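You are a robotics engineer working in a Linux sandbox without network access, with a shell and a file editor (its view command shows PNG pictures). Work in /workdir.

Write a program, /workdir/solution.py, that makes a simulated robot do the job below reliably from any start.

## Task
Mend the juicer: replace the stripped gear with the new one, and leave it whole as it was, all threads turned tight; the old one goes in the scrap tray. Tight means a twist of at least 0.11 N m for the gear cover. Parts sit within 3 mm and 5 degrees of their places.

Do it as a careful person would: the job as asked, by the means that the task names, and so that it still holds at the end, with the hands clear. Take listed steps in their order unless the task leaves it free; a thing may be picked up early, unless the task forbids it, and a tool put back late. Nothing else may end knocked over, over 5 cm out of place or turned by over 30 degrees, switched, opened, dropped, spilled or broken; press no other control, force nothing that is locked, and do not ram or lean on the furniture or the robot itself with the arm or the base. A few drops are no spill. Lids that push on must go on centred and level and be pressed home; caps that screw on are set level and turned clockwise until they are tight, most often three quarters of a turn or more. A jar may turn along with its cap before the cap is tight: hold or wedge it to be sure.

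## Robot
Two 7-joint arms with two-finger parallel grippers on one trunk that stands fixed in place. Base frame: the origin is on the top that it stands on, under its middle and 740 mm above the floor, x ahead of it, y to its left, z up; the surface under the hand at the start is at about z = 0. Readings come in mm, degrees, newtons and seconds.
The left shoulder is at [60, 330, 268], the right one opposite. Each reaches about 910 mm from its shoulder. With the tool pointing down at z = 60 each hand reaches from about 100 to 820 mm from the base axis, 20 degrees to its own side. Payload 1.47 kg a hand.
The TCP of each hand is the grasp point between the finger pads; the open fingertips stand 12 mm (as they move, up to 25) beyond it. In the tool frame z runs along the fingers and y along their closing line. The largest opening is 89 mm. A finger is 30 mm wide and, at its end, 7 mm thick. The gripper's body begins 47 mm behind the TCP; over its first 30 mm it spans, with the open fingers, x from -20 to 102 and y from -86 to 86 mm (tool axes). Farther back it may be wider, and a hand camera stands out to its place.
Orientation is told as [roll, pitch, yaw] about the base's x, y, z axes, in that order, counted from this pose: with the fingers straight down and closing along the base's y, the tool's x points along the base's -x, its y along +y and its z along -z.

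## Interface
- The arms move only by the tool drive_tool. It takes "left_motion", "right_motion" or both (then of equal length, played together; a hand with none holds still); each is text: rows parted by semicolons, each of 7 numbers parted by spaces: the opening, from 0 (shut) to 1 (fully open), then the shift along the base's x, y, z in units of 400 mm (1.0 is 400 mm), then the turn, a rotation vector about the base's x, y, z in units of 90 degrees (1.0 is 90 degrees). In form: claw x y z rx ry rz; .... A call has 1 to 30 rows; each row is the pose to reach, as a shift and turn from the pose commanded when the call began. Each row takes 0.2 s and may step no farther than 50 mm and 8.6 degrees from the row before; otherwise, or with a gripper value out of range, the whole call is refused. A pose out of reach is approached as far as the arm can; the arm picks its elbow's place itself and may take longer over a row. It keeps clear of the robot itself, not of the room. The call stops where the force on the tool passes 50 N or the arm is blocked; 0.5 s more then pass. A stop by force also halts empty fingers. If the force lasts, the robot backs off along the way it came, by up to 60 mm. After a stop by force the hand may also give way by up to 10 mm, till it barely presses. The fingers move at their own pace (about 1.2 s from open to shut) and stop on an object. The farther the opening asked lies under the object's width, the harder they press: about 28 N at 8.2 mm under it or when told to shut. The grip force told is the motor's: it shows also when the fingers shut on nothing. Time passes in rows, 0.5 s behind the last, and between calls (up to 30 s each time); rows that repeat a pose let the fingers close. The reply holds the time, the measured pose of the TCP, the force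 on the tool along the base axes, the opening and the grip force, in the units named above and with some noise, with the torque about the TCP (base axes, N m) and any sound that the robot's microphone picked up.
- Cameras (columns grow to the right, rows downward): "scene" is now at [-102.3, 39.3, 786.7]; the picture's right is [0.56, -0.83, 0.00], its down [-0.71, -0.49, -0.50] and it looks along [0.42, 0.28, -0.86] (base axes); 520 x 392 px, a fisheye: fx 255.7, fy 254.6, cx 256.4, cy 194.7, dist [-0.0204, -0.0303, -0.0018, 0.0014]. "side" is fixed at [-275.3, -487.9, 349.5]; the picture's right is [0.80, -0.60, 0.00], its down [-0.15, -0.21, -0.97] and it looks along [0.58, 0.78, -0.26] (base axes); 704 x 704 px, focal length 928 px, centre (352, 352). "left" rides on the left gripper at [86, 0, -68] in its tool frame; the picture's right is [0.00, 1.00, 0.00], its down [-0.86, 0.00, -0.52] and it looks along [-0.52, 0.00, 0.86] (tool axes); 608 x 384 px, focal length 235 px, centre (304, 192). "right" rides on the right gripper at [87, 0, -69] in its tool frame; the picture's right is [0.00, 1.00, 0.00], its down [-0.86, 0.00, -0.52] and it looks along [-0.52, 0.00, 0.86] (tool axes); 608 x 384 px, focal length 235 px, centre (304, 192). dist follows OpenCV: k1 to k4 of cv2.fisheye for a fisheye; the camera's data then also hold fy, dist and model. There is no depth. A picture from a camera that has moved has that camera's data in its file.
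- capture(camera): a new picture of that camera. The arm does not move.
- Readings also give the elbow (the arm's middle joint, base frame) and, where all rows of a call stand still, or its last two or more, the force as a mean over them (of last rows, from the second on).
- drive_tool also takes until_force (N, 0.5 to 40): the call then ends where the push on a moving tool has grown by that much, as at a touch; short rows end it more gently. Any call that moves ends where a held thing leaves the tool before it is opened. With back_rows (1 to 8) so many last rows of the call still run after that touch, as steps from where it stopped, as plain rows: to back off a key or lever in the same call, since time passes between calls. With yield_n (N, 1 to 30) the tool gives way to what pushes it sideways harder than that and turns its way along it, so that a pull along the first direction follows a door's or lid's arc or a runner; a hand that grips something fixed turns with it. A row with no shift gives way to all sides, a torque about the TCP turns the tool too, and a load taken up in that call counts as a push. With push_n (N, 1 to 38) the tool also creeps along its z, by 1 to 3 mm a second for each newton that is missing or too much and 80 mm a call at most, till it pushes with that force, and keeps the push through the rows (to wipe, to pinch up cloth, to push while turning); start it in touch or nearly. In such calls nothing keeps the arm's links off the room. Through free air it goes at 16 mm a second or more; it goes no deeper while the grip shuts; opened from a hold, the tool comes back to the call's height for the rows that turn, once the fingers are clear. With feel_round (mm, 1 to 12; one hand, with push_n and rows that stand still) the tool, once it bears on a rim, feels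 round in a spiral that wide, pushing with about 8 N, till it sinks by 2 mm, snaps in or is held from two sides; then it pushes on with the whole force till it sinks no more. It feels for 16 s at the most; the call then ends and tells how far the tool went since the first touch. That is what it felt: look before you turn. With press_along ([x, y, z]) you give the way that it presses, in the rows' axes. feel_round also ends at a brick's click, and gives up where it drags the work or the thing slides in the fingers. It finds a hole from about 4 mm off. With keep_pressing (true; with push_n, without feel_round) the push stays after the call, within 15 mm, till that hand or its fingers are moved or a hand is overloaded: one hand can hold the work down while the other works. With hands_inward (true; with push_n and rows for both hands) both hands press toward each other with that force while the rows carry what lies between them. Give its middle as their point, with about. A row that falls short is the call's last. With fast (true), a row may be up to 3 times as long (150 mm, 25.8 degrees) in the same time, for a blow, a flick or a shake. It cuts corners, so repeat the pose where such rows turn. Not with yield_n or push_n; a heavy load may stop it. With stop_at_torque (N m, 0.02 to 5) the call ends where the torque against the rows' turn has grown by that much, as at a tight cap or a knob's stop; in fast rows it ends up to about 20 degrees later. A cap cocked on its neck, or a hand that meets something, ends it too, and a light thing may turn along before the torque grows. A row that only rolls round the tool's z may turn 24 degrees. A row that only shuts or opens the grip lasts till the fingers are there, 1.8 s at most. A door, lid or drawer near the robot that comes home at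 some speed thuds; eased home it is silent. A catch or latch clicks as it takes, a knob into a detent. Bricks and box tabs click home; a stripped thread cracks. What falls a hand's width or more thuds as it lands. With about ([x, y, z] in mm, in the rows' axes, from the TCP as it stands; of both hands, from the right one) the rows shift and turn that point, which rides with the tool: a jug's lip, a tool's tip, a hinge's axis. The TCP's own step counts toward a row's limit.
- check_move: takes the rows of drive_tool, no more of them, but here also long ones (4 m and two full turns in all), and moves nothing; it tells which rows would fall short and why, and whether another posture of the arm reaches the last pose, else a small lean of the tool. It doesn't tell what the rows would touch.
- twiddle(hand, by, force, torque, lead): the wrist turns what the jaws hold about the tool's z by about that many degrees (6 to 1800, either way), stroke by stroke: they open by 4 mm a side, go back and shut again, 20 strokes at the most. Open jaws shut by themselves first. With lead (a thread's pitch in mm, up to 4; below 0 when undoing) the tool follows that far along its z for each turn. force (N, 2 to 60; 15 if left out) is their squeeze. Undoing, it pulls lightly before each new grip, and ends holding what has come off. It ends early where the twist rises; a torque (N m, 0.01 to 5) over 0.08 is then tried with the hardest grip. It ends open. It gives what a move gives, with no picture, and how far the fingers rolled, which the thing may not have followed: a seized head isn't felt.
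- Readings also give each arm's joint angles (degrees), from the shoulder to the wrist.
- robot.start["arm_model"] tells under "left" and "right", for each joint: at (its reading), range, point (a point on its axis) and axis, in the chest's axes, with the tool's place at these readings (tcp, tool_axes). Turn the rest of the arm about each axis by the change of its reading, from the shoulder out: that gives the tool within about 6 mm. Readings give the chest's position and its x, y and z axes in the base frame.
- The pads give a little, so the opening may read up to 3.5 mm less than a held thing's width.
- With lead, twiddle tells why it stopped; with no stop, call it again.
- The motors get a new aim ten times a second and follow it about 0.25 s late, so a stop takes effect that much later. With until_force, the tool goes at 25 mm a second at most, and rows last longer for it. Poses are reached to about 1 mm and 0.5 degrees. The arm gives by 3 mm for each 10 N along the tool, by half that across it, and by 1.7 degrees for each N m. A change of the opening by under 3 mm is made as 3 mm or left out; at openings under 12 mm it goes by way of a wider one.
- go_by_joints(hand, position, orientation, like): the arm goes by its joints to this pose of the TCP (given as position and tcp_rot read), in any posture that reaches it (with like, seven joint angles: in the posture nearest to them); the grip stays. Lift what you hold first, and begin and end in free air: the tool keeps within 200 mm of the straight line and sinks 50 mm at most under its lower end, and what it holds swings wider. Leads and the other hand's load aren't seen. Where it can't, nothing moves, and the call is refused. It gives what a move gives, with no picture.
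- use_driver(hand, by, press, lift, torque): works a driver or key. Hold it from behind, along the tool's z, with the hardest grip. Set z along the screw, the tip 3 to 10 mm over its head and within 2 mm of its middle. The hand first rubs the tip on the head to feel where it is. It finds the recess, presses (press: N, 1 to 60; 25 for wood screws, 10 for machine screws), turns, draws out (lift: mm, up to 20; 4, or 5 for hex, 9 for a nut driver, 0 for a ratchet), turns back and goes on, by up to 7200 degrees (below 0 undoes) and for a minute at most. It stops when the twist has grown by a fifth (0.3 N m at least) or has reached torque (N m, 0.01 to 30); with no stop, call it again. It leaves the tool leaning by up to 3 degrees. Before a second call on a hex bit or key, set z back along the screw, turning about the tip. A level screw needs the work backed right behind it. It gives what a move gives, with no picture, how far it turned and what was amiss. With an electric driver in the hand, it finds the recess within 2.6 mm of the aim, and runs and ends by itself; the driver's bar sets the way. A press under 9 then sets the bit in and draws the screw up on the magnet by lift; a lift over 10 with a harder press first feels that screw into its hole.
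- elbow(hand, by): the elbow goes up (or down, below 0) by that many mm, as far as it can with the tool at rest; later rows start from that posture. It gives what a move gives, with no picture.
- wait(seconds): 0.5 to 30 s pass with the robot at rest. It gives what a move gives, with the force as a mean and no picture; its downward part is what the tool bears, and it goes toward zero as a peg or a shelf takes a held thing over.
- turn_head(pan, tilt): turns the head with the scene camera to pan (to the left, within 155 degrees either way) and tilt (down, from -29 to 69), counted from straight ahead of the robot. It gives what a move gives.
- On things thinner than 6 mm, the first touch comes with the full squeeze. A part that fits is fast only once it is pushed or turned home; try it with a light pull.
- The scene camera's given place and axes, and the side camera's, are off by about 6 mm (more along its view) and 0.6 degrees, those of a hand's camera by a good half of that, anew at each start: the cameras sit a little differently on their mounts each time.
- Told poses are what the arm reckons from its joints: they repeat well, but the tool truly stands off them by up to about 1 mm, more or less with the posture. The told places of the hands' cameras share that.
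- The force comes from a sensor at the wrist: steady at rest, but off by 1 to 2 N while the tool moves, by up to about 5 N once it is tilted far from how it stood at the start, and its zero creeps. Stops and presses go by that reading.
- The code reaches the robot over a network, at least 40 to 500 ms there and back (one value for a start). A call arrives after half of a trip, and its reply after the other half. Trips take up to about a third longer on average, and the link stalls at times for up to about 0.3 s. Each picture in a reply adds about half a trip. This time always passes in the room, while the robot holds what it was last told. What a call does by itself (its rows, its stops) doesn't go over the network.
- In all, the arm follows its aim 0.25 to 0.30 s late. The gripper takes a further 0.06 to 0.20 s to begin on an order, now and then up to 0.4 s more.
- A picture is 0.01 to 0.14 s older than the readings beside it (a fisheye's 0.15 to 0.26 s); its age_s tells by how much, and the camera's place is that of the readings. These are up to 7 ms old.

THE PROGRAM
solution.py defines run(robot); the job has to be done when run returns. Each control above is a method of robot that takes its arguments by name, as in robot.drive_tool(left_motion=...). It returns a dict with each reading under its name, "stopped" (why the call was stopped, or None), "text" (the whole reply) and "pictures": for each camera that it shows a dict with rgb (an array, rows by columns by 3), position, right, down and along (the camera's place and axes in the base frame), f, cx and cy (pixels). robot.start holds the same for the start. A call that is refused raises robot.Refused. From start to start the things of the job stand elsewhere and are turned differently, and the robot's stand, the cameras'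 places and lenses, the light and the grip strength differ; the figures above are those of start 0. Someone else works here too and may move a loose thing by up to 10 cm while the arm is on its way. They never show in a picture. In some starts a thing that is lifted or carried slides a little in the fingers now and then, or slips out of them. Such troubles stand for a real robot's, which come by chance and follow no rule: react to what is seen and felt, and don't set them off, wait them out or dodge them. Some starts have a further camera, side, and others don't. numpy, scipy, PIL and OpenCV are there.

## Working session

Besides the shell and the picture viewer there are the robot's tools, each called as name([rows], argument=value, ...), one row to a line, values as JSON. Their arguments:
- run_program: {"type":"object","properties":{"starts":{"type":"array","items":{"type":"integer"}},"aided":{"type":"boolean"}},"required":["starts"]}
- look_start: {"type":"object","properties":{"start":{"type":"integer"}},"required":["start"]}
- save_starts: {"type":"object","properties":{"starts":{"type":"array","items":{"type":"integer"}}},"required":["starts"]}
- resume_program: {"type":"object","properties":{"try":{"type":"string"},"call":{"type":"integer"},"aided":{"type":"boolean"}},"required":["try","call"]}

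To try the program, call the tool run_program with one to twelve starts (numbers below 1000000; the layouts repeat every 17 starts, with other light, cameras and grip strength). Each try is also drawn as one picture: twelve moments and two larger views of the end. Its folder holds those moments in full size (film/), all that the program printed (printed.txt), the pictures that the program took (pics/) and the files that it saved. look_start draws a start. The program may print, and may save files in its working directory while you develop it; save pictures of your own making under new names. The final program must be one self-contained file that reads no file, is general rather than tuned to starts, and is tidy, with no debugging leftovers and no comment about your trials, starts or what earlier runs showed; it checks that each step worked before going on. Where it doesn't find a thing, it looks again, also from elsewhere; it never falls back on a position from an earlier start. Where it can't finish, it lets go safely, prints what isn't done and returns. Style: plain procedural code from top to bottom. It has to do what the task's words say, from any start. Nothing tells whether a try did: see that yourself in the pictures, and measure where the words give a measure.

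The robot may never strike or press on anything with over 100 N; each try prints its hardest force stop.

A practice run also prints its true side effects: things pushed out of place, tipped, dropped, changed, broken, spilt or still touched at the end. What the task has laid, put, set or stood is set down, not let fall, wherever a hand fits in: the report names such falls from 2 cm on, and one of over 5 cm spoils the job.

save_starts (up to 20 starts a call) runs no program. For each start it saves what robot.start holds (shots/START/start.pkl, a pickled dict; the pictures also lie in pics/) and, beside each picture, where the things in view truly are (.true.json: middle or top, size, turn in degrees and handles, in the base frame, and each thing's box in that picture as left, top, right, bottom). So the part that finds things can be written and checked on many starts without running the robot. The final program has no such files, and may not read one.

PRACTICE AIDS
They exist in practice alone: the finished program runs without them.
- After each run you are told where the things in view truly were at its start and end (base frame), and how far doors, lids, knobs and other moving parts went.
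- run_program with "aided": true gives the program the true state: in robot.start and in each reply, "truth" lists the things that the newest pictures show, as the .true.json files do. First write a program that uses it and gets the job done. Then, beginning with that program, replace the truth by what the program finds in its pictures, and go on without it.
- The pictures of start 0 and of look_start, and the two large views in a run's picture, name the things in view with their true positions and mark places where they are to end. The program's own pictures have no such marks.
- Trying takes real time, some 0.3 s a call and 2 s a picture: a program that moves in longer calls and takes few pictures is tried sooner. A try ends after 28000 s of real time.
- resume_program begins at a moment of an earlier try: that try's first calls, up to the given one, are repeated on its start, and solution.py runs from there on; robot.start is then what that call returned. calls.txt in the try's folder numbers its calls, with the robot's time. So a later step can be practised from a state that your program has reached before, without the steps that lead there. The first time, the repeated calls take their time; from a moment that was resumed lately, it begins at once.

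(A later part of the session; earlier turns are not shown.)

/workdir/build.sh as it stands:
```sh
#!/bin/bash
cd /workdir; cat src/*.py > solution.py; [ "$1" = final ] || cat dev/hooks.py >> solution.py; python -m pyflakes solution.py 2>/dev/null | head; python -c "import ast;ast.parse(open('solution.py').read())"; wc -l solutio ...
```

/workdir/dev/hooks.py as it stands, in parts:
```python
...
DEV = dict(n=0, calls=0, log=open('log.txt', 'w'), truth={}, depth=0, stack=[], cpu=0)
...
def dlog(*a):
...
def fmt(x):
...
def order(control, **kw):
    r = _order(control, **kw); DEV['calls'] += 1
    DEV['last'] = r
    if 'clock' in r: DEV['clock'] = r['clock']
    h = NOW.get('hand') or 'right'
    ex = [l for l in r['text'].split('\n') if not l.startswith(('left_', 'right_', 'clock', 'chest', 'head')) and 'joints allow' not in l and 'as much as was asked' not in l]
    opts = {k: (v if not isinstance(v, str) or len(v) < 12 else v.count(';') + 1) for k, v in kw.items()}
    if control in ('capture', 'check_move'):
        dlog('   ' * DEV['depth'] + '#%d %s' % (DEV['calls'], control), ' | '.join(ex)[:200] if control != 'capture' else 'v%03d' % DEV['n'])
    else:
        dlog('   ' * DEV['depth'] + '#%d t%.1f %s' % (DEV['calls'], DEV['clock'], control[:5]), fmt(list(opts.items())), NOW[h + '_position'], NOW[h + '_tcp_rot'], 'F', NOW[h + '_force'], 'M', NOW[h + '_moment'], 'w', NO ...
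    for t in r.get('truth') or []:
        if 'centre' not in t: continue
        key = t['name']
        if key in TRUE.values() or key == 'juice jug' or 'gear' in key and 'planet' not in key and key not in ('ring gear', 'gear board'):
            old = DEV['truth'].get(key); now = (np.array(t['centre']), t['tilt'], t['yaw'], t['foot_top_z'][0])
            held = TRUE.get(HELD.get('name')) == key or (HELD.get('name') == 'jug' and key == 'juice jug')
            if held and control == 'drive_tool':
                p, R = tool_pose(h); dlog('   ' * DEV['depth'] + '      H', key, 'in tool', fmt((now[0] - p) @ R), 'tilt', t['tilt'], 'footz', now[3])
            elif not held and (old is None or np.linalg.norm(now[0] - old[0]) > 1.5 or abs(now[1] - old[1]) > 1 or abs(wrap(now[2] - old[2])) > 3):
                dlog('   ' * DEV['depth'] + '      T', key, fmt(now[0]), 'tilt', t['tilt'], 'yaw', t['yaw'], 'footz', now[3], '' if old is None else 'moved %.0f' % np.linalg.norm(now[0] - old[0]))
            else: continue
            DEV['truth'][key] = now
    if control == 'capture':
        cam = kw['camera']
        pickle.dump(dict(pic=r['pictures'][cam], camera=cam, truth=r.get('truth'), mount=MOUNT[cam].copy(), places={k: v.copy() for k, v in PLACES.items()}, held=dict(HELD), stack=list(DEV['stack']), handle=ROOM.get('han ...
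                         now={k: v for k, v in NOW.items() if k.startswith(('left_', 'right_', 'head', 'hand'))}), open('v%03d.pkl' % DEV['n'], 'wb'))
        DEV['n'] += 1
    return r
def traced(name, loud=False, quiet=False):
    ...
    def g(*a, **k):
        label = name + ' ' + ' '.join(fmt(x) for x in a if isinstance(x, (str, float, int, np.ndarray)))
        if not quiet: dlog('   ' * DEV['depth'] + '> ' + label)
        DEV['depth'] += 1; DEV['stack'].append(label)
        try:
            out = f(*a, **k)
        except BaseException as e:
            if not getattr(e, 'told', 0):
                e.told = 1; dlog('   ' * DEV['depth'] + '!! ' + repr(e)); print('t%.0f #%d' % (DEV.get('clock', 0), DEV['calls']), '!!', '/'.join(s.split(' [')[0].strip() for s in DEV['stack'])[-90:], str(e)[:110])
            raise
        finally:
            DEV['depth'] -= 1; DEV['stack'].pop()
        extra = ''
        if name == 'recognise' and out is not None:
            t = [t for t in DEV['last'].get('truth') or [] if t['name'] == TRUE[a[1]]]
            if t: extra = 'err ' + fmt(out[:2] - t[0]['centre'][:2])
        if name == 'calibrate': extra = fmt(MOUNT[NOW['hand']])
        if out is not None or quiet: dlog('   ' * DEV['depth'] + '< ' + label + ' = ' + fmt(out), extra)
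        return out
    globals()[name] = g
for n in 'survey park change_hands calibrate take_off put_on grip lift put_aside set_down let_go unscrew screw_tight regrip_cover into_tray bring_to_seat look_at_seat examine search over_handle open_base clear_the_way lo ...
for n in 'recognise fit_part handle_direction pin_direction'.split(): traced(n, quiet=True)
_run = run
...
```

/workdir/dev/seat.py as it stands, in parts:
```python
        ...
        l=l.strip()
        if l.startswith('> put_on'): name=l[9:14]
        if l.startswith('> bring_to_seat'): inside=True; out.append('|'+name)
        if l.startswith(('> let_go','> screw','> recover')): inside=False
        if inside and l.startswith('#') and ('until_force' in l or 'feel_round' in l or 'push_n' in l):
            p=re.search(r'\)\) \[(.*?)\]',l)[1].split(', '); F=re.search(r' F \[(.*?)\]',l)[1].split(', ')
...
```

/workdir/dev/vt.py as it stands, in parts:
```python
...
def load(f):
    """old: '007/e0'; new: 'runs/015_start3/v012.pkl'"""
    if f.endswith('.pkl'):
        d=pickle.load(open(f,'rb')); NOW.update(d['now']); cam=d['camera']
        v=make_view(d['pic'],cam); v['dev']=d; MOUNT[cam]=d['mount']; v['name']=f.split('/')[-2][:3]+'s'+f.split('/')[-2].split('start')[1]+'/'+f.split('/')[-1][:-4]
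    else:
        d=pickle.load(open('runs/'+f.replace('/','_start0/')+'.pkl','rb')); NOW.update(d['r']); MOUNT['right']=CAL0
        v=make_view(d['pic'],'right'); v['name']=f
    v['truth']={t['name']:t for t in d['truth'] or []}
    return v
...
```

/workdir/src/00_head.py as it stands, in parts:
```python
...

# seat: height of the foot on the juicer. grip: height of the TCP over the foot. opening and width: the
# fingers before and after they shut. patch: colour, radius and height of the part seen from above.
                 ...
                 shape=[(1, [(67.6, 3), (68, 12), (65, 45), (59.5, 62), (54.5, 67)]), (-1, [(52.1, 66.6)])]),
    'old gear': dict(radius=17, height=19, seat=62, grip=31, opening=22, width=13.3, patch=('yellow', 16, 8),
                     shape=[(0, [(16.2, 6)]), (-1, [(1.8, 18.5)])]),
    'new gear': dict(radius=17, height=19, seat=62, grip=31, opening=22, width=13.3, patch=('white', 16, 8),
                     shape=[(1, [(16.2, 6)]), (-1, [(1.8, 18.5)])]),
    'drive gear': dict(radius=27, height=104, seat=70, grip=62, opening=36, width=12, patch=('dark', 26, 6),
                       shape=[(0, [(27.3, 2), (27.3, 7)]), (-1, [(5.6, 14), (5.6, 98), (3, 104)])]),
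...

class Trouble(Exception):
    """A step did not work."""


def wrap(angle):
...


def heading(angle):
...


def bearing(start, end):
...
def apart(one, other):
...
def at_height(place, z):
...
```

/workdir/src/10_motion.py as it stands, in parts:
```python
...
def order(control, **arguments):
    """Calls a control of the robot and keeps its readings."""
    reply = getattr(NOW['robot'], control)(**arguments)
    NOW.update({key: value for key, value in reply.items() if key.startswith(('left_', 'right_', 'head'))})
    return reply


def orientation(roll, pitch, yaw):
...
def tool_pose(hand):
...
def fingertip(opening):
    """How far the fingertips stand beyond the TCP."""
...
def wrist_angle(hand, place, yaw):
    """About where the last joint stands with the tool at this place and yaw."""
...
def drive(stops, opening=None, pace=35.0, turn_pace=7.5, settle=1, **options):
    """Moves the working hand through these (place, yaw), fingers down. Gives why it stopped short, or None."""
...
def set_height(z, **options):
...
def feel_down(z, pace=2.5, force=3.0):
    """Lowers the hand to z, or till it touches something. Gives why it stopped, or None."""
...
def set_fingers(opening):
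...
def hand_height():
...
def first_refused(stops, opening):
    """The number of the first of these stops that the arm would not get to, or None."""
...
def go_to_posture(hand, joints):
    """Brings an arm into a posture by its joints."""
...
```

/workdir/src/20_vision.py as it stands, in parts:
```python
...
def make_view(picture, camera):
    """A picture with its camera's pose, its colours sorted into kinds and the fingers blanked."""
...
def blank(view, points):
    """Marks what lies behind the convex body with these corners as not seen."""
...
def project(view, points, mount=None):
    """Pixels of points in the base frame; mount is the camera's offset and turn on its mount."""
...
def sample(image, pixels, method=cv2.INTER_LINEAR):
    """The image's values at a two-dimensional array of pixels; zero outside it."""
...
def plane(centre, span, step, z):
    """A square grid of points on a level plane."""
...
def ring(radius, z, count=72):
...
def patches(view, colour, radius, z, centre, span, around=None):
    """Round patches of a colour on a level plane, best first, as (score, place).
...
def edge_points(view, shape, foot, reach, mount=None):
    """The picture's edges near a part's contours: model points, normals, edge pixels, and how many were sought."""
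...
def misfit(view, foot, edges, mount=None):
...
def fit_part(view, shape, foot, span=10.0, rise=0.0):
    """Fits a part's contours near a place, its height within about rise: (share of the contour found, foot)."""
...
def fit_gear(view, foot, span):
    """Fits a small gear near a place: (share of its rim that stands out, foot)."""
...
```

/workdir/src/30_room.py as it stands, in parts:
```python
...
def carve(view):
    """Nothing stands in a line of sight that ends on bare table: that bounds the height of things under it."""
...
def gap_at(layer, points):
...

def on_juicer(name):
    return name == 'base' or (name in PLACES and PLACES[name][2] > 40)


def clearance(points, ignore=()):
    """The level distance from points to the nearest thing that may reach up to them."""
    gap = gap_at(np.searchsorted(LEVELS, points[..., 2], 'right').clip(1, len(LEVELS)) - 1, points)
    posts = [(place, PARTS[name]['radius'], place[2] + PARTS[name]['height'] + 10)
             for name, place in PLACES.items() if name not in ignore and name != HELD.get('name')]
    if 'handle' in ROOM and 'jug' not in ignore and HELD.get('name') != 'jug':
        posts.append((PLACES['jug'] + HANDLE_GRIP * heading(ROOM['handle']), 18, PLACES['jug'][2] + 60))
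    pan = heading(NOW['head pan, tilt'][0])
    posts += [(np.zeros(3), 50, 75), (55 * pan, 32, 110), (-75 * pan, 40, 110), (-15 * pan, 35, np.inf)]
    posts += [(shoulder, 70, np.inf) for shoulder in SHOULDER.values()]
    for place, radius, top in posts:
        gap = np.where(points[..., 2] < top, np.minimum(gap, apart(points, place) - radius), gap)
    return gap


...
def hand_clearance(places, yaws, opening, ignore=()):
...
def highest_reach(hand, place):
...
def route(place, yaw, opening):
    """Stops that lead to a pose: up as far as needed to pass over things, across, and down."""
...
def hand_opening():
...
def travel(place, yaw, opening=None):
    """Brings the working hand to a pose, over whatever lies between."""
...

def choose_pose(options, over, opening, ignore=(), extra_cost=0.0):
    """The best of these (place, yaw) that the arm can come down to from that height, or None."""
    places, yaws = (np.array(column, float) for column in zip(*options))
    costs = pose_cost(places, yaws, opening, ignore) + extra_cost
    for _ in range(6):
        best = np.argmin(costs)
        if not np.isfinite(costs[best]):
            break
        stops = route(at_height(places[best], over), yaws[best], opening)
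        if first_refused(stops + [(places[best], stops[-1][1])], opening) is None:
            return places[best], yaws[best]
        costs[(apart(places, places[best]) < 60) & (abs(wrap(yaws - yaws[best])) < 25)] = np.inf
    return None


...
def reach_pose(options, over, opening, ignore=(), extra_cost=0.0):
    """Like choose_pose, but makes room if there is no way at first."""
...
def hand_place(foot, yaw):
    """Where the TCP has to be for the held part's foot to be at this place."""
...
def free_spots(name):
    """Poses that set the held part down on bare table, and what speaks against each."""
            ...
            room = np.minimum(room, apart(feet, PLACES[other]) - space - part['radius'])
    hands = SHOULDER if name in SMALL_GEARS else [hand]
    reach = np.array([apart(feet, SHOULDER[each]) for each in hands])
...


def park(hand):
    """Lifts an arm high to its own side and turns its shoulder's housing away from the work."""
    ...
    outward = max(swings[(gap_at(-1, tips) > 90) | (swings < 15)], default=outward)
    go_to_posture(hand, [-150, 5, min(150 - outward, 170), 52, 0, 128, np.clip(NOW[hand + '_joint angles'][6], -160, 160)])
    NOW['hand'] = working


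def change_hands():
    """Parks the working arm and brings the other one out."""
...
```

View /workdir/pics/a.png

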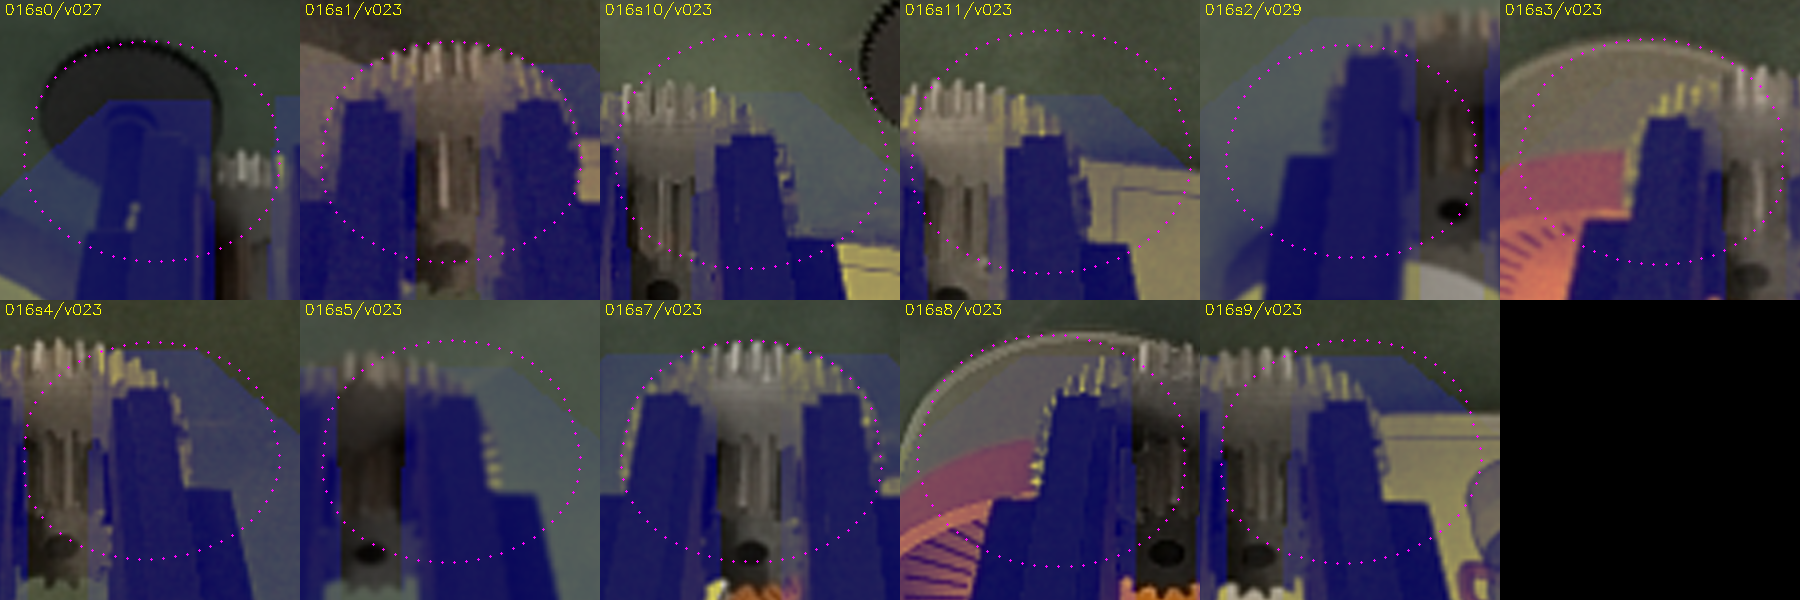

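```bash
cd /workdir && python - <<'E'
def sub(f,a,b,n=1):
    s=open(f).read(); assert s.count(a)>=1,(f,a); open(f,'w').write(s.replace(a,b) if n==0 else s.replace(a,b,n))
f='src/00_head.py'
s=open(f).read()
a=s.index('# seat: height'); b=s.index('class Trouble')
s=s[:a]+'''# seat: height of the foot on the juicer; slack: how far over it a touch still counts as home.
# grip: height of the TCP over the foot. opening and width: the fingers before and after they shut.
# patch: colour, radius and height of the part seen from above. shape: contours as (sign, rings); each is
# the outline of its rings (radius, height), lighter (1) or darker (-1) than what lies around, or either (0).
PARTS = {
    'base': dict(radius=68, height=81, seat=0, opening=22, patch=('grey', 64, 45),
                 shape=[(1, [(67.6, 3), (68, 12), (65, 45), (59.5, 62), (54.5, 67)]), (-1, [(52.1, 66.6)])]),
    'old gear': dict(radius=17, height=19, seat=62, grip=31, opening=22, width=13.3, patch=('yellow', 16, 8)),
    'new gear': dict(radius=17, height=19, seat=62, slack=9, grip=31, opening=22, width=13.3,
                     patch=('white', 16, 8)),
    'drive gear': dict(radius=27, height=104, seat=70, slack=6, grip=62, opening=36, width=12, patch=('dark', 26, 6),
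                       shape=[(0, [(27.3, 2), (27.3, 7)]), (-1, [(5.6, 14), (5.6, 98), (3, 104)])]),
    'cover': dict(radius=59, height=49, seat=62, slack=10, grip=64, opening=54, width=38.7, patch=('grey', 59, 20),
                  shape=[(0, [(59.1, 25.8)]), (-1, [(6.8, 49)])]),
    'jug': dict(radius=62, height=72, seat=89, slack=12, grip=45, opening=36, width=10.8, patch=('orange', 61, 66),
                shape=[(0, [(61.5, 52), (61.4, 71.8)]), (-1, [(57.2, 70.8)])]),
    'cone': dict(radius=27, height=52, seat=139, slack=10, grip=28, opening=70, width=54, patch=('grey', 27, 18),
                 shape=[(0, [(27.4, 1), (27.1, 16), (23.7, 28), (16.6, 40), (7.8, 49), (1, 52)])]),
    'tray': dict(radius=72, height=25, patch=('red', 55, 14)),
}
SMALL_GEARS = ('old gear', 'new gear')
ASSEMBLY = ('new gear', 'drive gear', 'cover', 'jug', 'cone')
BORE_HEIGHT = 18.6          # of a small gear's top
PIN_RADIUS = 34.0           # from the juicer's axis to the small gear's pin, over which the jug's handle belongs
PINION_ANGLE = 37.3         # round the juicer's axis from that pin to the motor's pinion
HANDLE_LINE = ((72, 41), (77, 41), (82, 40), (87, 38), (91, 35), (94, 30), (95, 24))
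HANDLE_GRIP = 86.0          # from the jug's axis to where its handle is held
COVER_GRIP = 128.5          # lowest TCP at the cover's knob that keeps the palm off the shaft
THREAD_LEAD = 3.0
THREAD_TURN = 540.0
TIGHT = 0.11                # N m
TRAY_FLOOR = 4.0

FULL_OPENING = 88.8
SHOULDER = {'left': np.array([60.0, 330.0, 0.0]), 'right': np.array([60.0, -330.0, 0.0])}
INWARD = {'left': -1, 'right': 1}
LOOKOUTS = ((35, 420, 0), (5, 400, -45), (60, 450, 45), (-25, 400, 0))      # the arm's swing and reach, the head's pan
LEVELS = (0, 30, 55, 85, 120, 165, 220, 280)
CELL = 5.0

NOW = {}        # the robot, its newest readings and the hand at work
AIM = {}        # for each hand: the commanded place, orientation, unwound yaw and opening
MOUNT = {}      # for each camera: its offset and turn on its mount
ROOM = {}       # what is known of the free space over the table
PLACES = {}     # for each thing: where its foot was last seen or put
BUILT = []      # the parts that sit on the juicer, from the base up
HELD = {}       # the part in the hand and its foot in tool axes
JOB = {}        # how far the work has come


'''+s[b:]
open(f,'w').write(s)

f='src/10_motion.py'
sub(f,'''    reply = getattr(NOW['robot'], control)(**arguments)
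''','''    try:
        reply = getattr(NOW['robot'], control)(**arguments)
    except NOW['robot'].Refused as refusal:
        raise Trouble('the robot refused a move: %s' % refusal)
''')
f='src/30_room.py'
sub(f,'''def on_juicer(name):
    return name == 'base' or (name in PLACES and PLACES[name][2] > 40)


''','')
sub(f,"if 'handle' in ROOM and 'jug' not in ignore and HELD.get('name') != 'jug':","if 'handle' in JOB and 'jug' in PLACES and 'jug' not in ignore and HELD.get('name') != 'jug':")
sub(f,"heading(ROOM['handle'])","heading(JOB['handle'])")
sub(f,"hands = SHOULDER if name in SMALL_GEARS else [hand]","hands = SHOULDER if name in SMALL_GEARS or hand != JOB['main hand'] else [hand]")
sub(f,'''    go_to_posture(hand, [-150, 5, min(150 - outward, 170), 52, 0, 128, np.clip(NOW[hand + '_joint angles'][6], -160, 160)])
''','''    wrist = np.clip(NOW[hand + '_joint angles'][6], -160, 160)
    go_to_posture(hand, [-150, 5, min(150 - outward, 170), 52, 0, 128, wrist])
''')
E
cat > src/40_finding.py <<'E'


# ---------------------------------------------------------------- finding things

def held_foot():
    place, turn = tool_pose(NOW['hand'])
    return place + turn @ HELD['foot']


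def look(camera=None):
    """A new view from a camera; that of the working hand if none is named."""
    camera = camera or NOW['hand']
    view = make_view(order('capture', camera=camera)['pictures'][camera], camera)
    if HELD and camera == NOW['hand']:
        part = PARTS[HELD['name']]
        blank(view, held_foot() + np.vstack([ring(part['radius'] + 8, z, 24) for z in (-8, part['height'])]))
    carve(view)
    return view


def colour_share(view, colour, points):
    """The share of these points, as far as they are seen, that have this colour."""
    pixels = project(view, points)[None]
    seen = sample(view['clear'], pixels)
    return (sample(view['is'][colour], pixels) * seen).sum() / max(seen.sum(), 1)


def sightings(view, name, foot_z, centre, span):
    """Places in a view that have the colour and size of a thing, best first, as (score, foot)."""
    colour, radius, z = PARTS[name]['patch']
    alone = foot_z < 40 and colour in ('white', 'grey', 'dark')
    found = patches(view, colour, radius, foot_z + z, centre, span, 'table' if alone else None)
    if name == 'jug' and 'cone' in BUILT:
        found = sorted(((score * (0.4 + colour_share(view, 'white', place + ring(10, 19))), place)
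                        for score, place in found), key=lambda sighting: -sighting[0])
    return [(score, at_height(place, foot_z)) for score, place in found
            if min(apart(place, shoulder) for shoulder in SHOULDER.values()) > 100]


def fit_upright(view, name, guess):
    """Fits a part that stands upright near a place: (share of its contour found, foot)."""
    if name in SMALL_GEARS:
        share, foot = fit_gear(view, guess, 12.0)
        return share - 0.15, foot
    share, foot = fit_part(view, PARTS[name]['shape'], guess, 12.0, 2.0 if MOUNT[view['camera']].any() else 9.0)
    return share, fit_part(view, PARTS[name]['shape'], at_height(foot, guess[2]), 3.0)[1]


def recognise(view, name, near, span=130.0, heights=None):
    """The foot of a part that stands upright within span of near, at its height or one of these; or None."""
    colour, radius, z = PARTS[name]['patch']
    best, found = 0.45, None
    for height in heights or [near[2]]:
        for guess in [at_height(near, height)] + [foot for _, foot in sightings(view, name, height, near, span)[:3]]:
            share, foot = fit_upright(view, name, guess)
            if share > best and colour_share(view, colour, foot + ring(0.72 * radius, z)) > 0.5:
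                best, found = share, foot
            if best > 0.7:
                break
    return found


def pin_direction(view, base):
    """The way from the open juicer's axis to the small gear's pin, told by the brass pinion beside it; or None."""
    found = [place for _, place in patches(view, 'yellow', 4.6, 65, base, 45) if abs(apart(place, base) - 33.4) < 3]
    if len(found) != 1:
        return None
    grid = plane(found[0], 7, 0.5, 65)
    brass = sample(view['is']['yellow'], project(view, grid)) * (apart(grid, found[0]) < 7)
    return bearing(base, (grid * brass[..., None]).sum((0, 1)) / brass.sum()) - PINION_ANGLE


def handle_direction(view, foot):
    """The way that the jug's handle points, or None."""
    angles = np.arange(0, 360, 0.5)
    bar = np.array([[heading(angle) * radius + [0, 0, z] for radius, z in HANDLE_LINE] for angle in angles])
    pixels = project(view, foot + bar)
    open_view = dict(view, clear=view['clear'].copy())
    blank(open_view, foot + np.vstack([ring(63, 51), ring(63, 73)]))
    seen = sample(open_view['clear'], pixels)
    share = (sample(view['is']['orange'], pixels) * seen).sum(1) / np.maximum(seen.sum(1), 3)
    share = ndimage.gaussian_filter1d(share, 2, mode='wrap')
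    narrow = share - (np.roll(share, 24) + np.roll(share, -24)) / 2
    peak = np.argmax(ndimage.uniform_filter1d(narrow, 9, mode='wrap'))
    if narrow[peak] < 0.45:
        return None
    around = np.arange(peak - 16, peak + 17)
    weights = np.maximum(share[around % len(angles)] - 0.3, 0)
    return wrap(0.5 * (around @ weights) / weights.sum())


def look_round():
    """Views from the next of some high places over the table."""
    hand = NOW['hand']
    swing, reach, pan = LOOKOUTS[ROOM['lookouts'] % len(LOOKOUTS)]
    ROOM['lookouts'] += 1
    place = at_height(SHOULDER[hand] + reach * heading(INWARD[hand] * swing), 380)
    if gap_at(-1, place) > 60 or swing > 0:
        drive(route(place, INWARD[hand] * swing + 180, hand_opening()))
    if ROOM['lookouts'] > 1:
        order('turn_head', pan=float(INWARD[hand] * pan), tilt=60.0)
    return [look('scene'), look()]


def search(name, foot_z, views):
    """Looks for a thing all over the table, in these views and then from other places. Gives its rough foot."""
    others = [other for other in PLACES if other != name and not (name in BUILT and other in BUILT)]
    for more in [views] + [None] * len(LOOKOUTS):
        found = [(score, foot) for view in more or look_round()
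                 for score, foot in sightings(view, name, foot_z, np.array([300.0, 0.0, 0.0]), 520)
                 if score > 0.57 and gap_at(-1, foot) > 0
                 and all(apart(foot, PLACES[other]) > 0.9 * PARTS[other]['radius'] for other in others)]
        if found:
            return max(found, key=lambda sighting: sighting[0])[1]
    raise Trouble('the %s is nowhere to be seen' % name)


def pile_of(name):
    """A part with all that stands in one pile with it."""
    return list(BUILT) if name in BUILT else [name]


def top_of(names):
    return max(PLACES[name][2] + PARTS[name]['height'] for name in names)


def look_height(name):
    """A height of the TCP from which a part is seen whole in front of the fingers."""
    return max(PLACES[name][2] + PARTS[name]['patch'][2] + 95, top_of(pile_of(name)) + 45, 160 if name in BUILT else 0)


def grip_height(name):
    return max(PLACES[name][2] + PARTS[name]['grip'], COVER_GRIP if name == 'cover' and name in BUILT else 0)


def note_place(name, foot):
    """Notes where a part was seen. If the juicer was shifted, all that is on it went along."""
    if name in BUILT and apart(foot, PLACES[name]) > 4:
        shift = at_height(foot - PLACES[name], 0)
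        for each in BUILT:
            PLACES[each] = PLACES[each] + shift
    PLACES[name] = foot


def hover_over(name):
    """Brings the hand over a part, turned so that it has room to come down round it."""
    foot, opening, over = PLACES[name], PARTS[name]['opening'], look_height(name)
    pile = pile_of(name)
    liked = ROOM['yaws'].get(pile[0], AIM[NOW['hand']]['yaw'])
    yaws = liked + np.arange(0, 360, 15)
    low = at_height(foot, over if name in ('base', 'jug') else grip_height(name))
    _, yaw = reach_pose([(low, yaw) for yaw in yaws], over, opening, pile, turning_cost(yaws, liked))
    ROOM['yaws'][pile[0]] = yaw
    travel(at_height(foot, over), yaw, opening)


def examine(name):
    """Goes over a part and fixes its place by the hand's camera. Gives the view."""
    hand = NOW['hand']
    for _ in range(4):
        hover_over(name)
        view = look()
        foot = recognise(view, name, PLACES[name])
        if foot is None:
            set_height(min(hand_height() + 110, highest_reach(hand, AIM[hand]['place'])))
            view, foot = None, recognise(look(), name, PLACES[name], 200)
        if foot is None:
            break
        note_place(name, foot)
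        if view and apart(foot, AIM[hand]['place']) < 20:
            return view
    raise Trouble('the %s is not where it was' % name)


def find_handle():
    """Looks straight down on the jug, if need be from several sides, to see which way its handle points."""
    hand, foot = NOW['hand'], PLACES['jug']
    for turn in (0, 70, -140, 210):
        yaw = AIM[hand]['yaw'] + turn
        place = foot + 60 * heading(yaw)
        drive(route(at_height(place, min(look_height('jug') + 60, highest_reach(hand, place))), yaw, hand_opening()))
        direction = handle_direction(look(), foot)
        if direction is not None:
            JOB['handle'] = direction
            return
    raise Trouble('the handle of the jug is not to be seen')


def landmarks(view, name, foot):
    """What a view shows of a part near a place, in the form of edge_points; None if it is not made out."""
    if name in SMALL_GEARS:
        share, seen = fit_gear(view, foot, 16.0)
        bore = np.tile([0.0, 0.0, BORE_HEIGHT], (20, 1))
        marks = bore, np.tile(np.eye(2), (10, 1)), project(view, seen + bore), len(bore)
    else:
        share, seen = fit_part(view, PARTS[name]['shape'], foot, 16.0, 9.0)
        marks = edge_points(view, PARTS[name]['shape'], seen, 2.0)
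    return marks if share > 0.5 else None


def views_round(name):
    """Views of a part from several sides and heights."""
    hand = NOW['hand']
    foot, yaw, low = PLACES[name], AIM[hand]['yaw'], look_height(name)
    high = min(low + 70, highest_reach(hand, foot) - 5)
    turns = [turn for turn in (-100, -70, -40, 0, 40, 70, 100)
             if turn == 0 or abs(wrist_angle(hand, foot, yaw) - turn) < 160
             and hand_clearance(at_height(foot, low), np.array(yaw + turn), 40, pile_of(name)) > 0]
    views = []
    for turn, z, aside in ((0, low, 0), (turns[0], low, 0), (turns[0] / 2, high, 35), (turns[-1] / 2, high, -35),
                           (turns[-1], low, 0)):
        drive([(at_height(foot + aside * heading(yaw + turn + 90), z), yaw + turn)])
        views.append(look())
    return views


def calibrate(name):
    """Finds how the hand's camera sits on its mount, from several views of one part."""
    hand = NOW['hand']
    give = np.r_[[0.2] * 3, [2.0] * 3, 0, 0]
    for _ in range(3):
        examine(name)
        views, z = views_round(name), PLACES[name][2]
        guess = np.r_[MOUNT[hand], PLACES[name][:2]]
        for _ in range(2):
            found = [(view, landmarks(view, name, at_height(guess[6:], z))) for view in views]
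            found = [(view, marks) for view, marks in found if marks is not None]
            guess = least_squares(lambda x: np.concatenate(
                [misfit(view, at_height(x[6:], z), marks, x[:6]) for view, marks in found] + [x * give]),
                guess, loss='soft_l1', f_scale=0.3).x
            MOUNT[hand] = guess[:6]
        foot = at_height(guess[6:], z)
        shares = [(abs(misfit(view, foot, marks)) < 0.9).sum() / marks[3] for view, marks in found]
        if len(shares) > 2 and min(shares) > 0.5:
            note_place(name, foot)
            return
        MOUNT[hand] = np.zeros(6)
    raise Trouble('the %s is not made out well enough from close by' % name)
E
cat >> src/30_room.py <<'E'
E
python - <<'E'
f='/workdir/src/30_room.py'
s=open(f).read()
s=s.replace('''def choose_pose(''','''def turning_cost(yaws, liked):
    turns = abs(wrap(yaws - liked))
    return turns / 25 + 3 * (turns > 1)


def choose_pose(''',1)
open(f,'w').write(s)
E
cat > src/50_job.py <<'E'


# ---------------------------------------------------------------- picking up and setting down

def over_handle():
    """Brings the hand over the jug's handle, in line with it. Gives the pose for the grip."""
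    hand, opening = NOW['hand'], PARTS['jug']['opening']
    for _ in range(3):
        foot, handle, over = PLACES['jug'], JOB['handle'], look_height('jug')
        place = at_height(foot + HANDLE_GRIP * heading(handle), grip_height('jug'))
        _, yaw = reach_pose([(place, handle), (place, handle + 180)], over, opening, pile_of('jug'), np.array([0, 15]))
        inside = abs(wrap(yaw - handle)) < 90
        travel(at_height(foot + (50 if inside else 10) * heading(handle), over), yaw, opening)
        view = look()
        seen = recognise(view, 'jug', foot)
        direction = None if seen is None else handle_direction(view, seen)
        if direction is None:
            break
        note_place('jug', seen)
        JOB['handle'] = direction
        if abs(wrap(direction - handle)) < 8 and apart(seen, foot) < 20:
            return (at_height(seen + HANDLE_GRIP * heading(direction), place[2]),
                    AIM[hand]['yaw'] + wrap(direction - handle))
    raise Trouble('the handle of the jug is not where it was')


def note_pin(view):
    """Notes which way the small gear's pin lies from the axis of the open juicer."""
    base = recognise(view, 'base', PLACES['base'], 20)
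    if base is None:
        raise Trouble('the open base is not made out')
    PLACES['base'], JOB['pin'] = base, bearing(base, PLACES['old gear'])


def grip(name):
    """Finds a part, comes down round it and shuts the fingers on it."""
    hand, opening = NOW['hand'], PARTS[name]['opening']
    if name == 'jug':
        place, yaw = over_handle()
    else:
        view = examine(name)
        place, yaw = at_height(PLACES[name], grip_height(name)), AIM[hand]['yaw']
        if name == 'old gear' and name in BUILT:
            note_pin(view)
    over = AIM[hand]['place'][2]
    above = min(top_of(pile_of(name)) + fingertip(opening) + 6, over)
    drive([(at_height(place, over), yaw), (at_height(place, above), yaw)], opening)
    if name in SMALL_GEARS:
        arrived = feel_down(place[2] - 3, 2.0, 2.5) and hand_height() < place[2] + 3.5
    else:
        arrived = not feel_down(place[2], 5.0, 4.0)
    if not arrived:
        raise Trouble('the fingers did not come down round the ' + name)
    shut_on(name)


def holding(name):
    return abs(NOW[NOW['hand'] + '_width'] - PARTS[name]['width']) < 3.5


def shut_on(name):
    set_fingers(0)
    if not holding(name):
        raise Trouble('the fingers did not shut on the ' + name)
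    place, turn = tool_pose(NOW['hand'])
    HELD.update(name=name, foot=(PLACES[name] - place) @ turn * [1, 0, 1])


def check_hold():
    if not holding(HELD['name']):
        raise Trouble('the %s left the fingers' % HELD['name'])


def lift():
    """Draws the held part straight up, off whatever it sits on."""
    name, foot = HELD['name'], held_foot()
    if name in BUILT:
        BUILT.remove(name)
    clear = top_of(BUILT) if apart(foot, PLACES['base']) < 70 else 0
    stopped = set_height(max(clear + 18, foot[2] + 14) + HELD['foot'][2], pace=5.0, until_force=9.0, settle=0)
    check_hold()
    if stopped:
        raise Trouble('the %s does not come up: %s' % (name, stopped))


def let_go(foot_z):
    """Opens the fingers round the part where it stands, and draws them up off it."""
    name = HELD['name']
    PLACES[name] = at_height(held_foot(), foot_z)
    if name == 'jug':
        JOB['handle'] = bearing(PLACES[name], AIM[NOW['hand']]['place'])
    set_fingers(PARTS[name]['opening'])
    HELD.clear()
    set_height(look_height(name), pace=20.0)


def set_down(place, yaw, floor):
    """Carries the held part to a pose at which it stands on a level floor, and leaves it there."""
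    name = HELD['name']
    travel(place + [0, 0, 22], yaw)
    check_hold()
    touched = feel_down(place[2] - 8)
    check_hold()
    if not touched or hand_height() > place[2] + 16:
        ROOM['top'][apart(ROOM['grid'], held_foot()) < PARTS[name]['radius']] = LEVELS[2]
        ROOM.pop('gaps', None)
        raise Trouble('the %s did not come to stand' % name)
    let_go(floor)


def put_aside():
    options, costs = free_spots(HELD['name'])
    set_down(*reach_pose(options, options[0][0][2] + 60, hand_opening(), (), costs), 0.0)


def put_in_tray():
    """Carries the held gear to the tray, makes sure of where that stands and sets the gear down in its middle."""
    liked = AIM[NOW['hand']]['yaw']
    yaws = liked + np.arange(0, 360, 15)
    for _ in range(3):
        floor = at_height(PLACES['tray'], TRAY_FLOOR)
        place, yaw = reach_pose([(hand_place(floor, yaw), yaw) for yaw in yaws], 170, hand_opening(), ['tray'],
                                turning_cost(yaws, liked))
        travel(at_height(place + 25 * heading(yaw), 170), yaw)
        check_hold()
        found = sightings(look(), 'tray', 0, floor, 160)
        PLACES['tray'] = found[0][1] if found and found[0][0] > 0.57 else search('tray', 0, [look('scene')])
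        if apart(PLACES['tray'], floor) < 30:
            set_down(hand_place(at_height(PLACES['tray'], TRAY_FLOOR), yaw), yaw, TRAY_FLOOR)
            return
    raise Trouble('the tray does not stay in its place')


# ---------------------------------------------------------------- the cover's thread

def stroke_range():
    """The yaws between which the hand can turn over the cover: the best stretch, about half a turn at the most."""
    hand, opening = NOW['hand'], PARTS['cover']['opening']
    place, yaw = AIM[hand]['place'], AIM[hand]['yaw']
    ends = []
    for way in (-1, 1):
        turns = way * np.arange(15, 200, 15)
        turns = turns[abs(wrist_angle(hand, place, yaw) - turns) < 168]
        refused = first_refused([(place, yaw)] + [(place, yaw + turn) for turn in turns], opening)
        turns = np.r_[0, turns][:None if refused is None else max(refused - 1, 1)]
        gaps = hand_clearance(np.tile(place, (len(turns), 1)), yaw + turns, opening, BUILT)
        narrow = np.flatnonzero(gaps < min(8, gaps[0] - 2))
        ends.append(turns[narrow[0] - 1] if len(narrow) else turns[-1])
    middle = np.clip(wrist_angle(hand, place, yaw), ends[0], ends[1])
    start = max(ends[0], min(middle - 97.5, ends[1] - 195))
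    end = min(ends[1], start + 195)
    if end - start < 30:
        raise Trouble('there is no room to turn the cover')
    return yaw + start, yaw + end


def cover_height():
    """Where the cover's foot stands on its thread."""
    return PARTS['cover']['seat'] + THREAD_LEAD * np.clip(JOB['undone'], 0, THREAD_TURN) / 360


def regrip_cover(yaw):
    """Opens the fingers, turns the hand to this yaw and shuts them on the cover's knob again, centred."""
    hand = NOW['hand']
    note_place('cover', at_height(held_foot(), cover_height()))
    set_fingers(PARTS['cover']['opening'])
    HELD.clear()
    height = COVER_GRIP + 0.5 + 0.4 * (cover_height() - PARTS['cover']['seat'])
    set_height(height, settle=0)
    if drive([(AIM[hand]['place'], yaw)], turn_pace=22.0):
        raise Trouble('the hand cannot turn over the cover')
    share, foot = fit_part(look(), PARTS['cover']['shape'], PLACES['cover'], 6.0, 2.0)
    if share < 0.5:
        raise Trouble('the cover is not under the hand')
    note_place('cover', foot)
    drive([(at_height(foot, height), yaw)])
    JOB['no twist'] = NOW[hand + '_moment'][2]
    shut_on('cover')


def turn_cover(by, **options):
    """Turns the gripped cover (above 0 undoes it) and follows its thread. Gives why it stopped short, or None."""
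    aim = AIM[NOW['hand']]
    yaw = aim['yaw']
    rise = 0 if 'push_n' in options else THREAD_LEAD * by / 360
    stopped = drive([(aim['place'] + [0, 0, rise], yaw + by)], **options)
    JOB['undone'] += aim['yaw'] - yaw
    check_hold()
    return stopped


def unscrew():
    """Turns the gripped cover back, stroke by stroke, till a light pull takes it off."""
    hand = NOW['hand']
    start, end = stroke_range()
    while JOB['undone'] < THREAD_TURN + 400:
        if JOB['undone'] >= THREAD_TURN:
            height = AIM[hand]['place'][2]
            if not set_height(height + 6, pace=1.0, until_force=3.0) and NOW[hand + '_force'][2] > -3:
                return
            set_height(height)
        if end - AIM[hand]['yaw'] < 0.8 * (end - start):
            regrip_cover(start)
        stopped = turn_cover(min(end - AIM[hand]['yaw'], max(THREAD_TURN + 25 - JOB['undone'], 90)), stop_at_torque=0.8)
        if stopped:
            raise Trouble('the cover does not turn: ' + stopped)
    raise Trouble('the cover does not come off')


def screw_tight():
    """Turns the gripped cover down its thread, at last in small steps with the twist read at rest, till it is tight."""
    hand = NOW['hand']
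    start, end = stroke_range()
    regrip_cover(end)
    firm = 0.0
    while JOB['undone'] > -400:
        room, twist = AIM[hand]['yaw'] - start, NOW[hand + '_moment'][2] - JOB['no twist']
        if room < 20 and not firm or room < 3:
            regrip_cover(end)
        elif JOB['undone'] > 75:
            push = dict(push_n=3.0, settle=0) if JOB['undone'] > THREAD_TURN - 60 else {}
            if turn_cover(-min(room, 120 if push else JOB['undone'] - 60), stop_at_torque=0.2, **push):
                JOB['undone'] = min(JOB['undone'], 75)
        else:
            step = 2.5 if twist > 0.04 else 6.0
            turn_cover(-step, settle=2)
            twist = NOW[hand + '_moment'][2] - JOB['no twist']
            firm = firm + step if twist > TIGHT - (0.03 if firm else 0) else 0.0
            if firm > step and twist > TIGHT + 0.1 or firm > 12 and twist > TIGHT + 0.02:
                JOB['undone'], JOB['twist'] = 0.0, twist
                return
    raise Trouble('the cover does not get tight')


# ---------------------------------------------------------------- building up

def widest_on_top():
    """The uppermost wide part of the juicer: the one by which it is found."""
    return next(name for name in ('jug', 'cover', 'base') if name in BUILT)


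def seat_of(name):
    """Where a part's foot belongs."""
    axis = PLACES[widest_on_top()]
    if name in SMALL_GEARS:
        axis = axis + PIN_RADIUS * heading(JOB['pin'])
    return at_height(axis, cover_height() if name == 'cover' else PARTS[name]['seat'])


def look_at_seat(yaw, over):
    """With a part in the hand, makes sure of where the juicer stands and how it is turned."""
    top = widest_on_top()
    for _ in range(3):
        foot = PLACES[top]
        travel(at_height(foot + 60 * heading(yaw), max(over, look_height(top))), yaw)
        check_hold()
        view = look()
        seen = recognise(view, top, foot)
        if seen is None:
            break
        note_place(top, seen)
        if apart(seen, foot) < 15:
            pin = pin_direction(view, seen) if top == 'base' else None
            if pin is not None and abs(wrap(pin - JOB['pin'])) > 2:
                JOB['pin'] = pin
            return
    raise Trouble('the juicer is not where it was')


def bring_to_seat():
    """Carries the held part to the juicer and lowers it home over its pin or shaft."""
    hand, name = NOW['hand'], HELD['name']
    over = top_of(BUILT) + 20 + HELD['foot'][2]
    liked = JOB['pin'] + (0 if HELD['foot'][0] > 0 else 180) if name == 'jug' else ROOM['yaws']['base']
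    yaws = liked + np.arange(0, 1 if name == 'jug' else 360, 15)
    _, yaw = reach_pose([(hand_place(seat_of(name), yaw), yaw) for yaw in yaws], over, hand_opening(), BUILT,
                        turning_cost(yaws, liked))
    if name != 'jug':
        look_at_seat(yaw, over)
    place = hand_place(seat_of(name), yaw)
    travel(at_height(place, over), yaw)
    check_hold()
    home = place[2] + PARTS[name]['slack']
    touched = feel_down(place[2] - 6)
    for remedy in ('push', 'feel', 'feel'):
        check_hold()
        if not touched or hand_height() < home:
            break
        if remedy == 'push':
            set_height(hand_height() - 3, pace=1.0, until_force=5.0)
        else:
            drive([(AIM[hand]['place'], AIM[hand]['yaw'])], feel_round=3.0, push_n=6.0)
            set_height(hand_height() + 1.5)
        touched = NOW[hand + '_force'][2] > 3 or feel_down(place[2] - 6)
    check_hold()
    if not touched or hand_height() > home:
        raise Trouble('the %s does not go home' % name)
    BUILT.append(name)
    PLACES[name] = seat_of(name)
    note_place(name, at_height(held_foot(), PLACES[name][2]))


def fitted(name):
    """Whether a part is on the juicer as it has to be in the end."""
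    if name == 'cover':
        return name in BUILT and JOB['undone'] == 0 and JOB['twist'] >= TIGHT
    if name == 'jug':
        return name in BUILT and abs(wrap(JOB['handle'] - JOB['pin'])) < 3.5
    return name in BUILT


# ---------------------------------------------------------------- mishaps

def check_part(name):
    """Looks at a part from close by and notes whether it sits on the juicer or lies in the tray."""
    view = examine(name)
    if name == 'old gear':
        JOB['scrapped'] = colour_share(view, 'red', PLACES[name] + ring(22, 0)) > 0.6
    if name == 'jug':
        direction = handle_direction(view, PLACES[name])
        if direction is None and 'handle' not in JOB:
            find_handle()
        elif direction is not None:
            JOB['handle'] = direction


def find_again(name, near):
    """Looks for a part that is not where it was thought to be: on the juicer, in the tray or on the table."""
    hand = NOW['hand']
    if name in BUILT:
        return
    heights = [0.0]
    if apart(near, PLACES['base']) < 130:
        heights.append(seat_of(name)[2])
    set_height(min(330, highest_reach(hand, AIM[hand]['place'])))
    foot = recognise(look(), name, near, 220, heights)
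    if foot is None:
        foot = search(name, 0, [look('scene')])
    PLACES[name] = foot
    if foot[2] > 40 and apart(foot, seat_of(name)) < 5:
        BUILT.append(name)
    if name == 'jug':
        JOB.pop('handle', None)


def free_the_hand():
    """Sets down what the hand still holds, or opens it where the part is fast, and draws it up."""
    hand = NOW['hand']
    if HELD and holding(HELD['name']):
        name = HELD['name']
        if name == 'cover' and name in BUILT:
            let_go(cover_height())
        else:
            lift()
            put_aside()
        return
    opening = PARTS[HELD['name']]['opening'] if HELD else max(AIM[hand]['opening'], NOW[hand + '_width'] + 8)
    if HELD:
        PLACES[HELD['name']] = at_height(held_foot(), 0)
    HELD.clear()
    set_fingers(opening)
    set_height(max(hand_height(), min(260, highest_reach(hand, AIM[hand]['place']))), pace=20.0)


def recover(name):
    """After a mishap with a part: frees the hand, and finds the part and the juicer again."""
    free_the_hand()
    find_again(name, PLACES[name])
    check_part(name)
    if name not in BUILT:
        examine(widest_on_top())


# ---------------------------------------------------------------- the job

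def awkwardness(hand, place):
    reach = apart(place, SHOULDER[hand])
    return max(320 - reach, 0) + 4 * max(reach - 645, 0) + abs(reach - 480) / 50


def can_fetch(hand, name):
    return 180 < apart(PLACES[name], SHOULDER[hand]) < 690


def survey(robot):
    """Finds the juicer, the new gear and the tray, picks the hand for the job and parks the other one."""
    views = [make_view(robot.start['pictures'][camera], camera) for camera in ('scene', 'left', 'right')]
    for view in views:
        carve(view)
    NOW['hand'] = min(SHOULDER, key=lambda hand: abs(AIM[hand]['place'][1]))
    juicer = search('jug', PARTS['jug']['seat'], views)
    for name in BUILT:
        PLACES[name] = at_height(juicer, PARTS[name]['seat'])
    NOW['hand'] = JOB['main hand'] = min(SHOULDER, key=lambda hand: awkwardness(hand, juicer))
    ROOM['known'].append((juicer, 85))
    ROOM.pop('gaps', None)
    park('left' if NOW['hand'] == 'right' else 'right')
    scene = look('scene')
    calibrate('jug')
    for name in BUILT:
        PLACES[name] = at_height(PLACES['jug'], PARTS[name]['seat'])
    views = [scene, look()]
    JOB['handle'] = handle_direction(views[1], PLACES['jug'])
    if JOB['handle'] is None:
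        del JOB['handle']
        find_handle()
    JOB['pin'] = JOB['handle']
    PLACES['old gear'] = seat_of('old gear')
    for name in ('new gear', 'tray'):
        PLACES[name] = search(name, 0, views)
        ROOM['known'].append((PLACES[name], PARTS[name]['radius'] + 12))
    ROOM.pop('gaps', None)


def next_move():
    """The part to handle next and where it has to go; None when the job is done."""
    if 'new gear' not in BUILT and not can_fetch(JOB['main hand'], 'new gear'):
        return 'new gear', 'table'
    if 'old gear' in BUILT[:-1]:
        return BUILT[-1], 'table'
    if not JOB['scrapped']:
        return 'old gear', 'tray'
    return next(((name, 'base') for name in ASSEMBLY if not fitted(name)), None)


def pick_hand(name, goal):
    """Sets that hand to work which can fetch the part and, if possible, bring it to its goal."""
    able = [hand for hand in SHOULDER if can_fetch(hand, name)]
    if not able:
        raise Trouble('neither hand reaches the ' + name)
    if NOW['hand'] != max(able, key=lambda hand: (goal == 'tray' and can_fetch(hand, goal), hand == JOB['main hand'])):
        change_hands()
    if not MOUNT[NOW['hand']].any():
        calibrate(name)


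def move(name, goal):
    """Brings a part to the table, the tray or the base, and checks that it is there."""
    pick_hand(name, goal)
    grip(name)
    if name == 'cover' and name in BUILT and goal == 'table':
        unscrew()
    if name != 'cover' or name not in BUILT or goal == 'table':
        lift()
        if goal == 'base' and NOW['hand'] == JOB['main hand']:
            bring_to_seat()
        elif goal == 'tray' and can_fetch(NOW['hand'], 'tray'):
            put_in_tray()
        else:
            put_aside()
    if name == 'cover' and HELD:
        JOB['undone'] = min(JOB['undone'], THREAD_TURN)
        screw_tight()
    if HELD:
        let_go(PARTS[name]['seat'])
    check_part(name)


def mend(robot):
    survey(robot)
    mishaps = 0
    while next_move():
        name, goal = next_move()
        try:
            move(name, goal)
            continue
        except Trouble as trouble:
            failure = trouble
        while failure:
            mishaps += 1
            if mishaps > 8:
                raise failure
            try:
                failure = recover(name)
            except Trouble as trouble:
                failure = trouble


def run(robot):
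    for table in (NOW, AIM, ROOM, PLACES, HELD, JOB):
        table.clear()
    NOW.update(robot.start, robot=robot)
    MOUNT.update({camera: np.zeros(6) for camera in ('scene', 'left', 'right')})
    for hand in SHOULDER:
        place, turn = tool_pose(hand)
        AIM[hand] = dict(place=place, turn=turn, yaw=NOW[hand + '_tcp_rot'][2], opening=FULL_OPENING)
    grid = plane((250, 0), 800, CELL, 0)
    ROOM.update(grid=grid, top=np.full(grid.shape[:2], float(LEVELS[-1])), known=[], yaws={}, lookouts=0)
    BUILT[:] = ['base', 'old gear', 'drive gear', 'cover', 'jug', 'cone']
    JOB.update(undone=0.0, twist=0.0, scrapped=False)
    try:
        mend(robot)
        print('Done; the cover took a twist of %.2f N m.' % JOB['twist'])
    except Trouble as trouble:
        print('Not done:', trouble)
    free_the_hand()
E
python - <<'E'
f='/workdir/dev/hooks.py'
s=open(f).read()
s=s.replace("handle=ROOM.get('handle'), pin=ROOM.get('pin'),","handle=JOB.get('handle'), pin=JOB.get('pin'), built=list(BUILT),")
s=s.replace("take_off put_on grip","move grip").replace("into_tray","put_in_tray").replace("open_base","check_part find_handle free_the_hand")
s=s.replace("if name == 'calibrate': extra = fmt(MOUNT[NOW['hand']])","if name == 'calibrate': extra = fmt(MOUNT[NOW['hand']]); out = None; quiet_ = dlog('   ' * DEV['depth'] + '< calibrate', extra)\n        if name == 'screw_tight': dlog('   ' * DEV['depth'] + '< screw_tight  = %.2f' % JOB['twist'])")
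s=s.replace("'recognise fit_part handle_direction pin_direction'","'recognise handle_direction pin_direction'")
open(f,'w').write(s)
f='/workdir/dev/seat.py'
s=open(f).read()
s=s.replace("if l.startswith('> put_on'): name=l[9:14]","if l.startswith('> move'): name=l[7:12]").replace("if inside and l.startswith('#') and (","if inside and l.startswith('#') and 'motion 30' not in l and (")
open(f,'w').write(s)
f='/workdir/dev/vt.py'
s=open(f).read()
s=s.replace("v['dev']=d;","v['dev']=d; BUILT[:]=d.get('built',[]);")
open(f,'w').write(s)
E
./build.sh
```

```text
1464 solution.py
```

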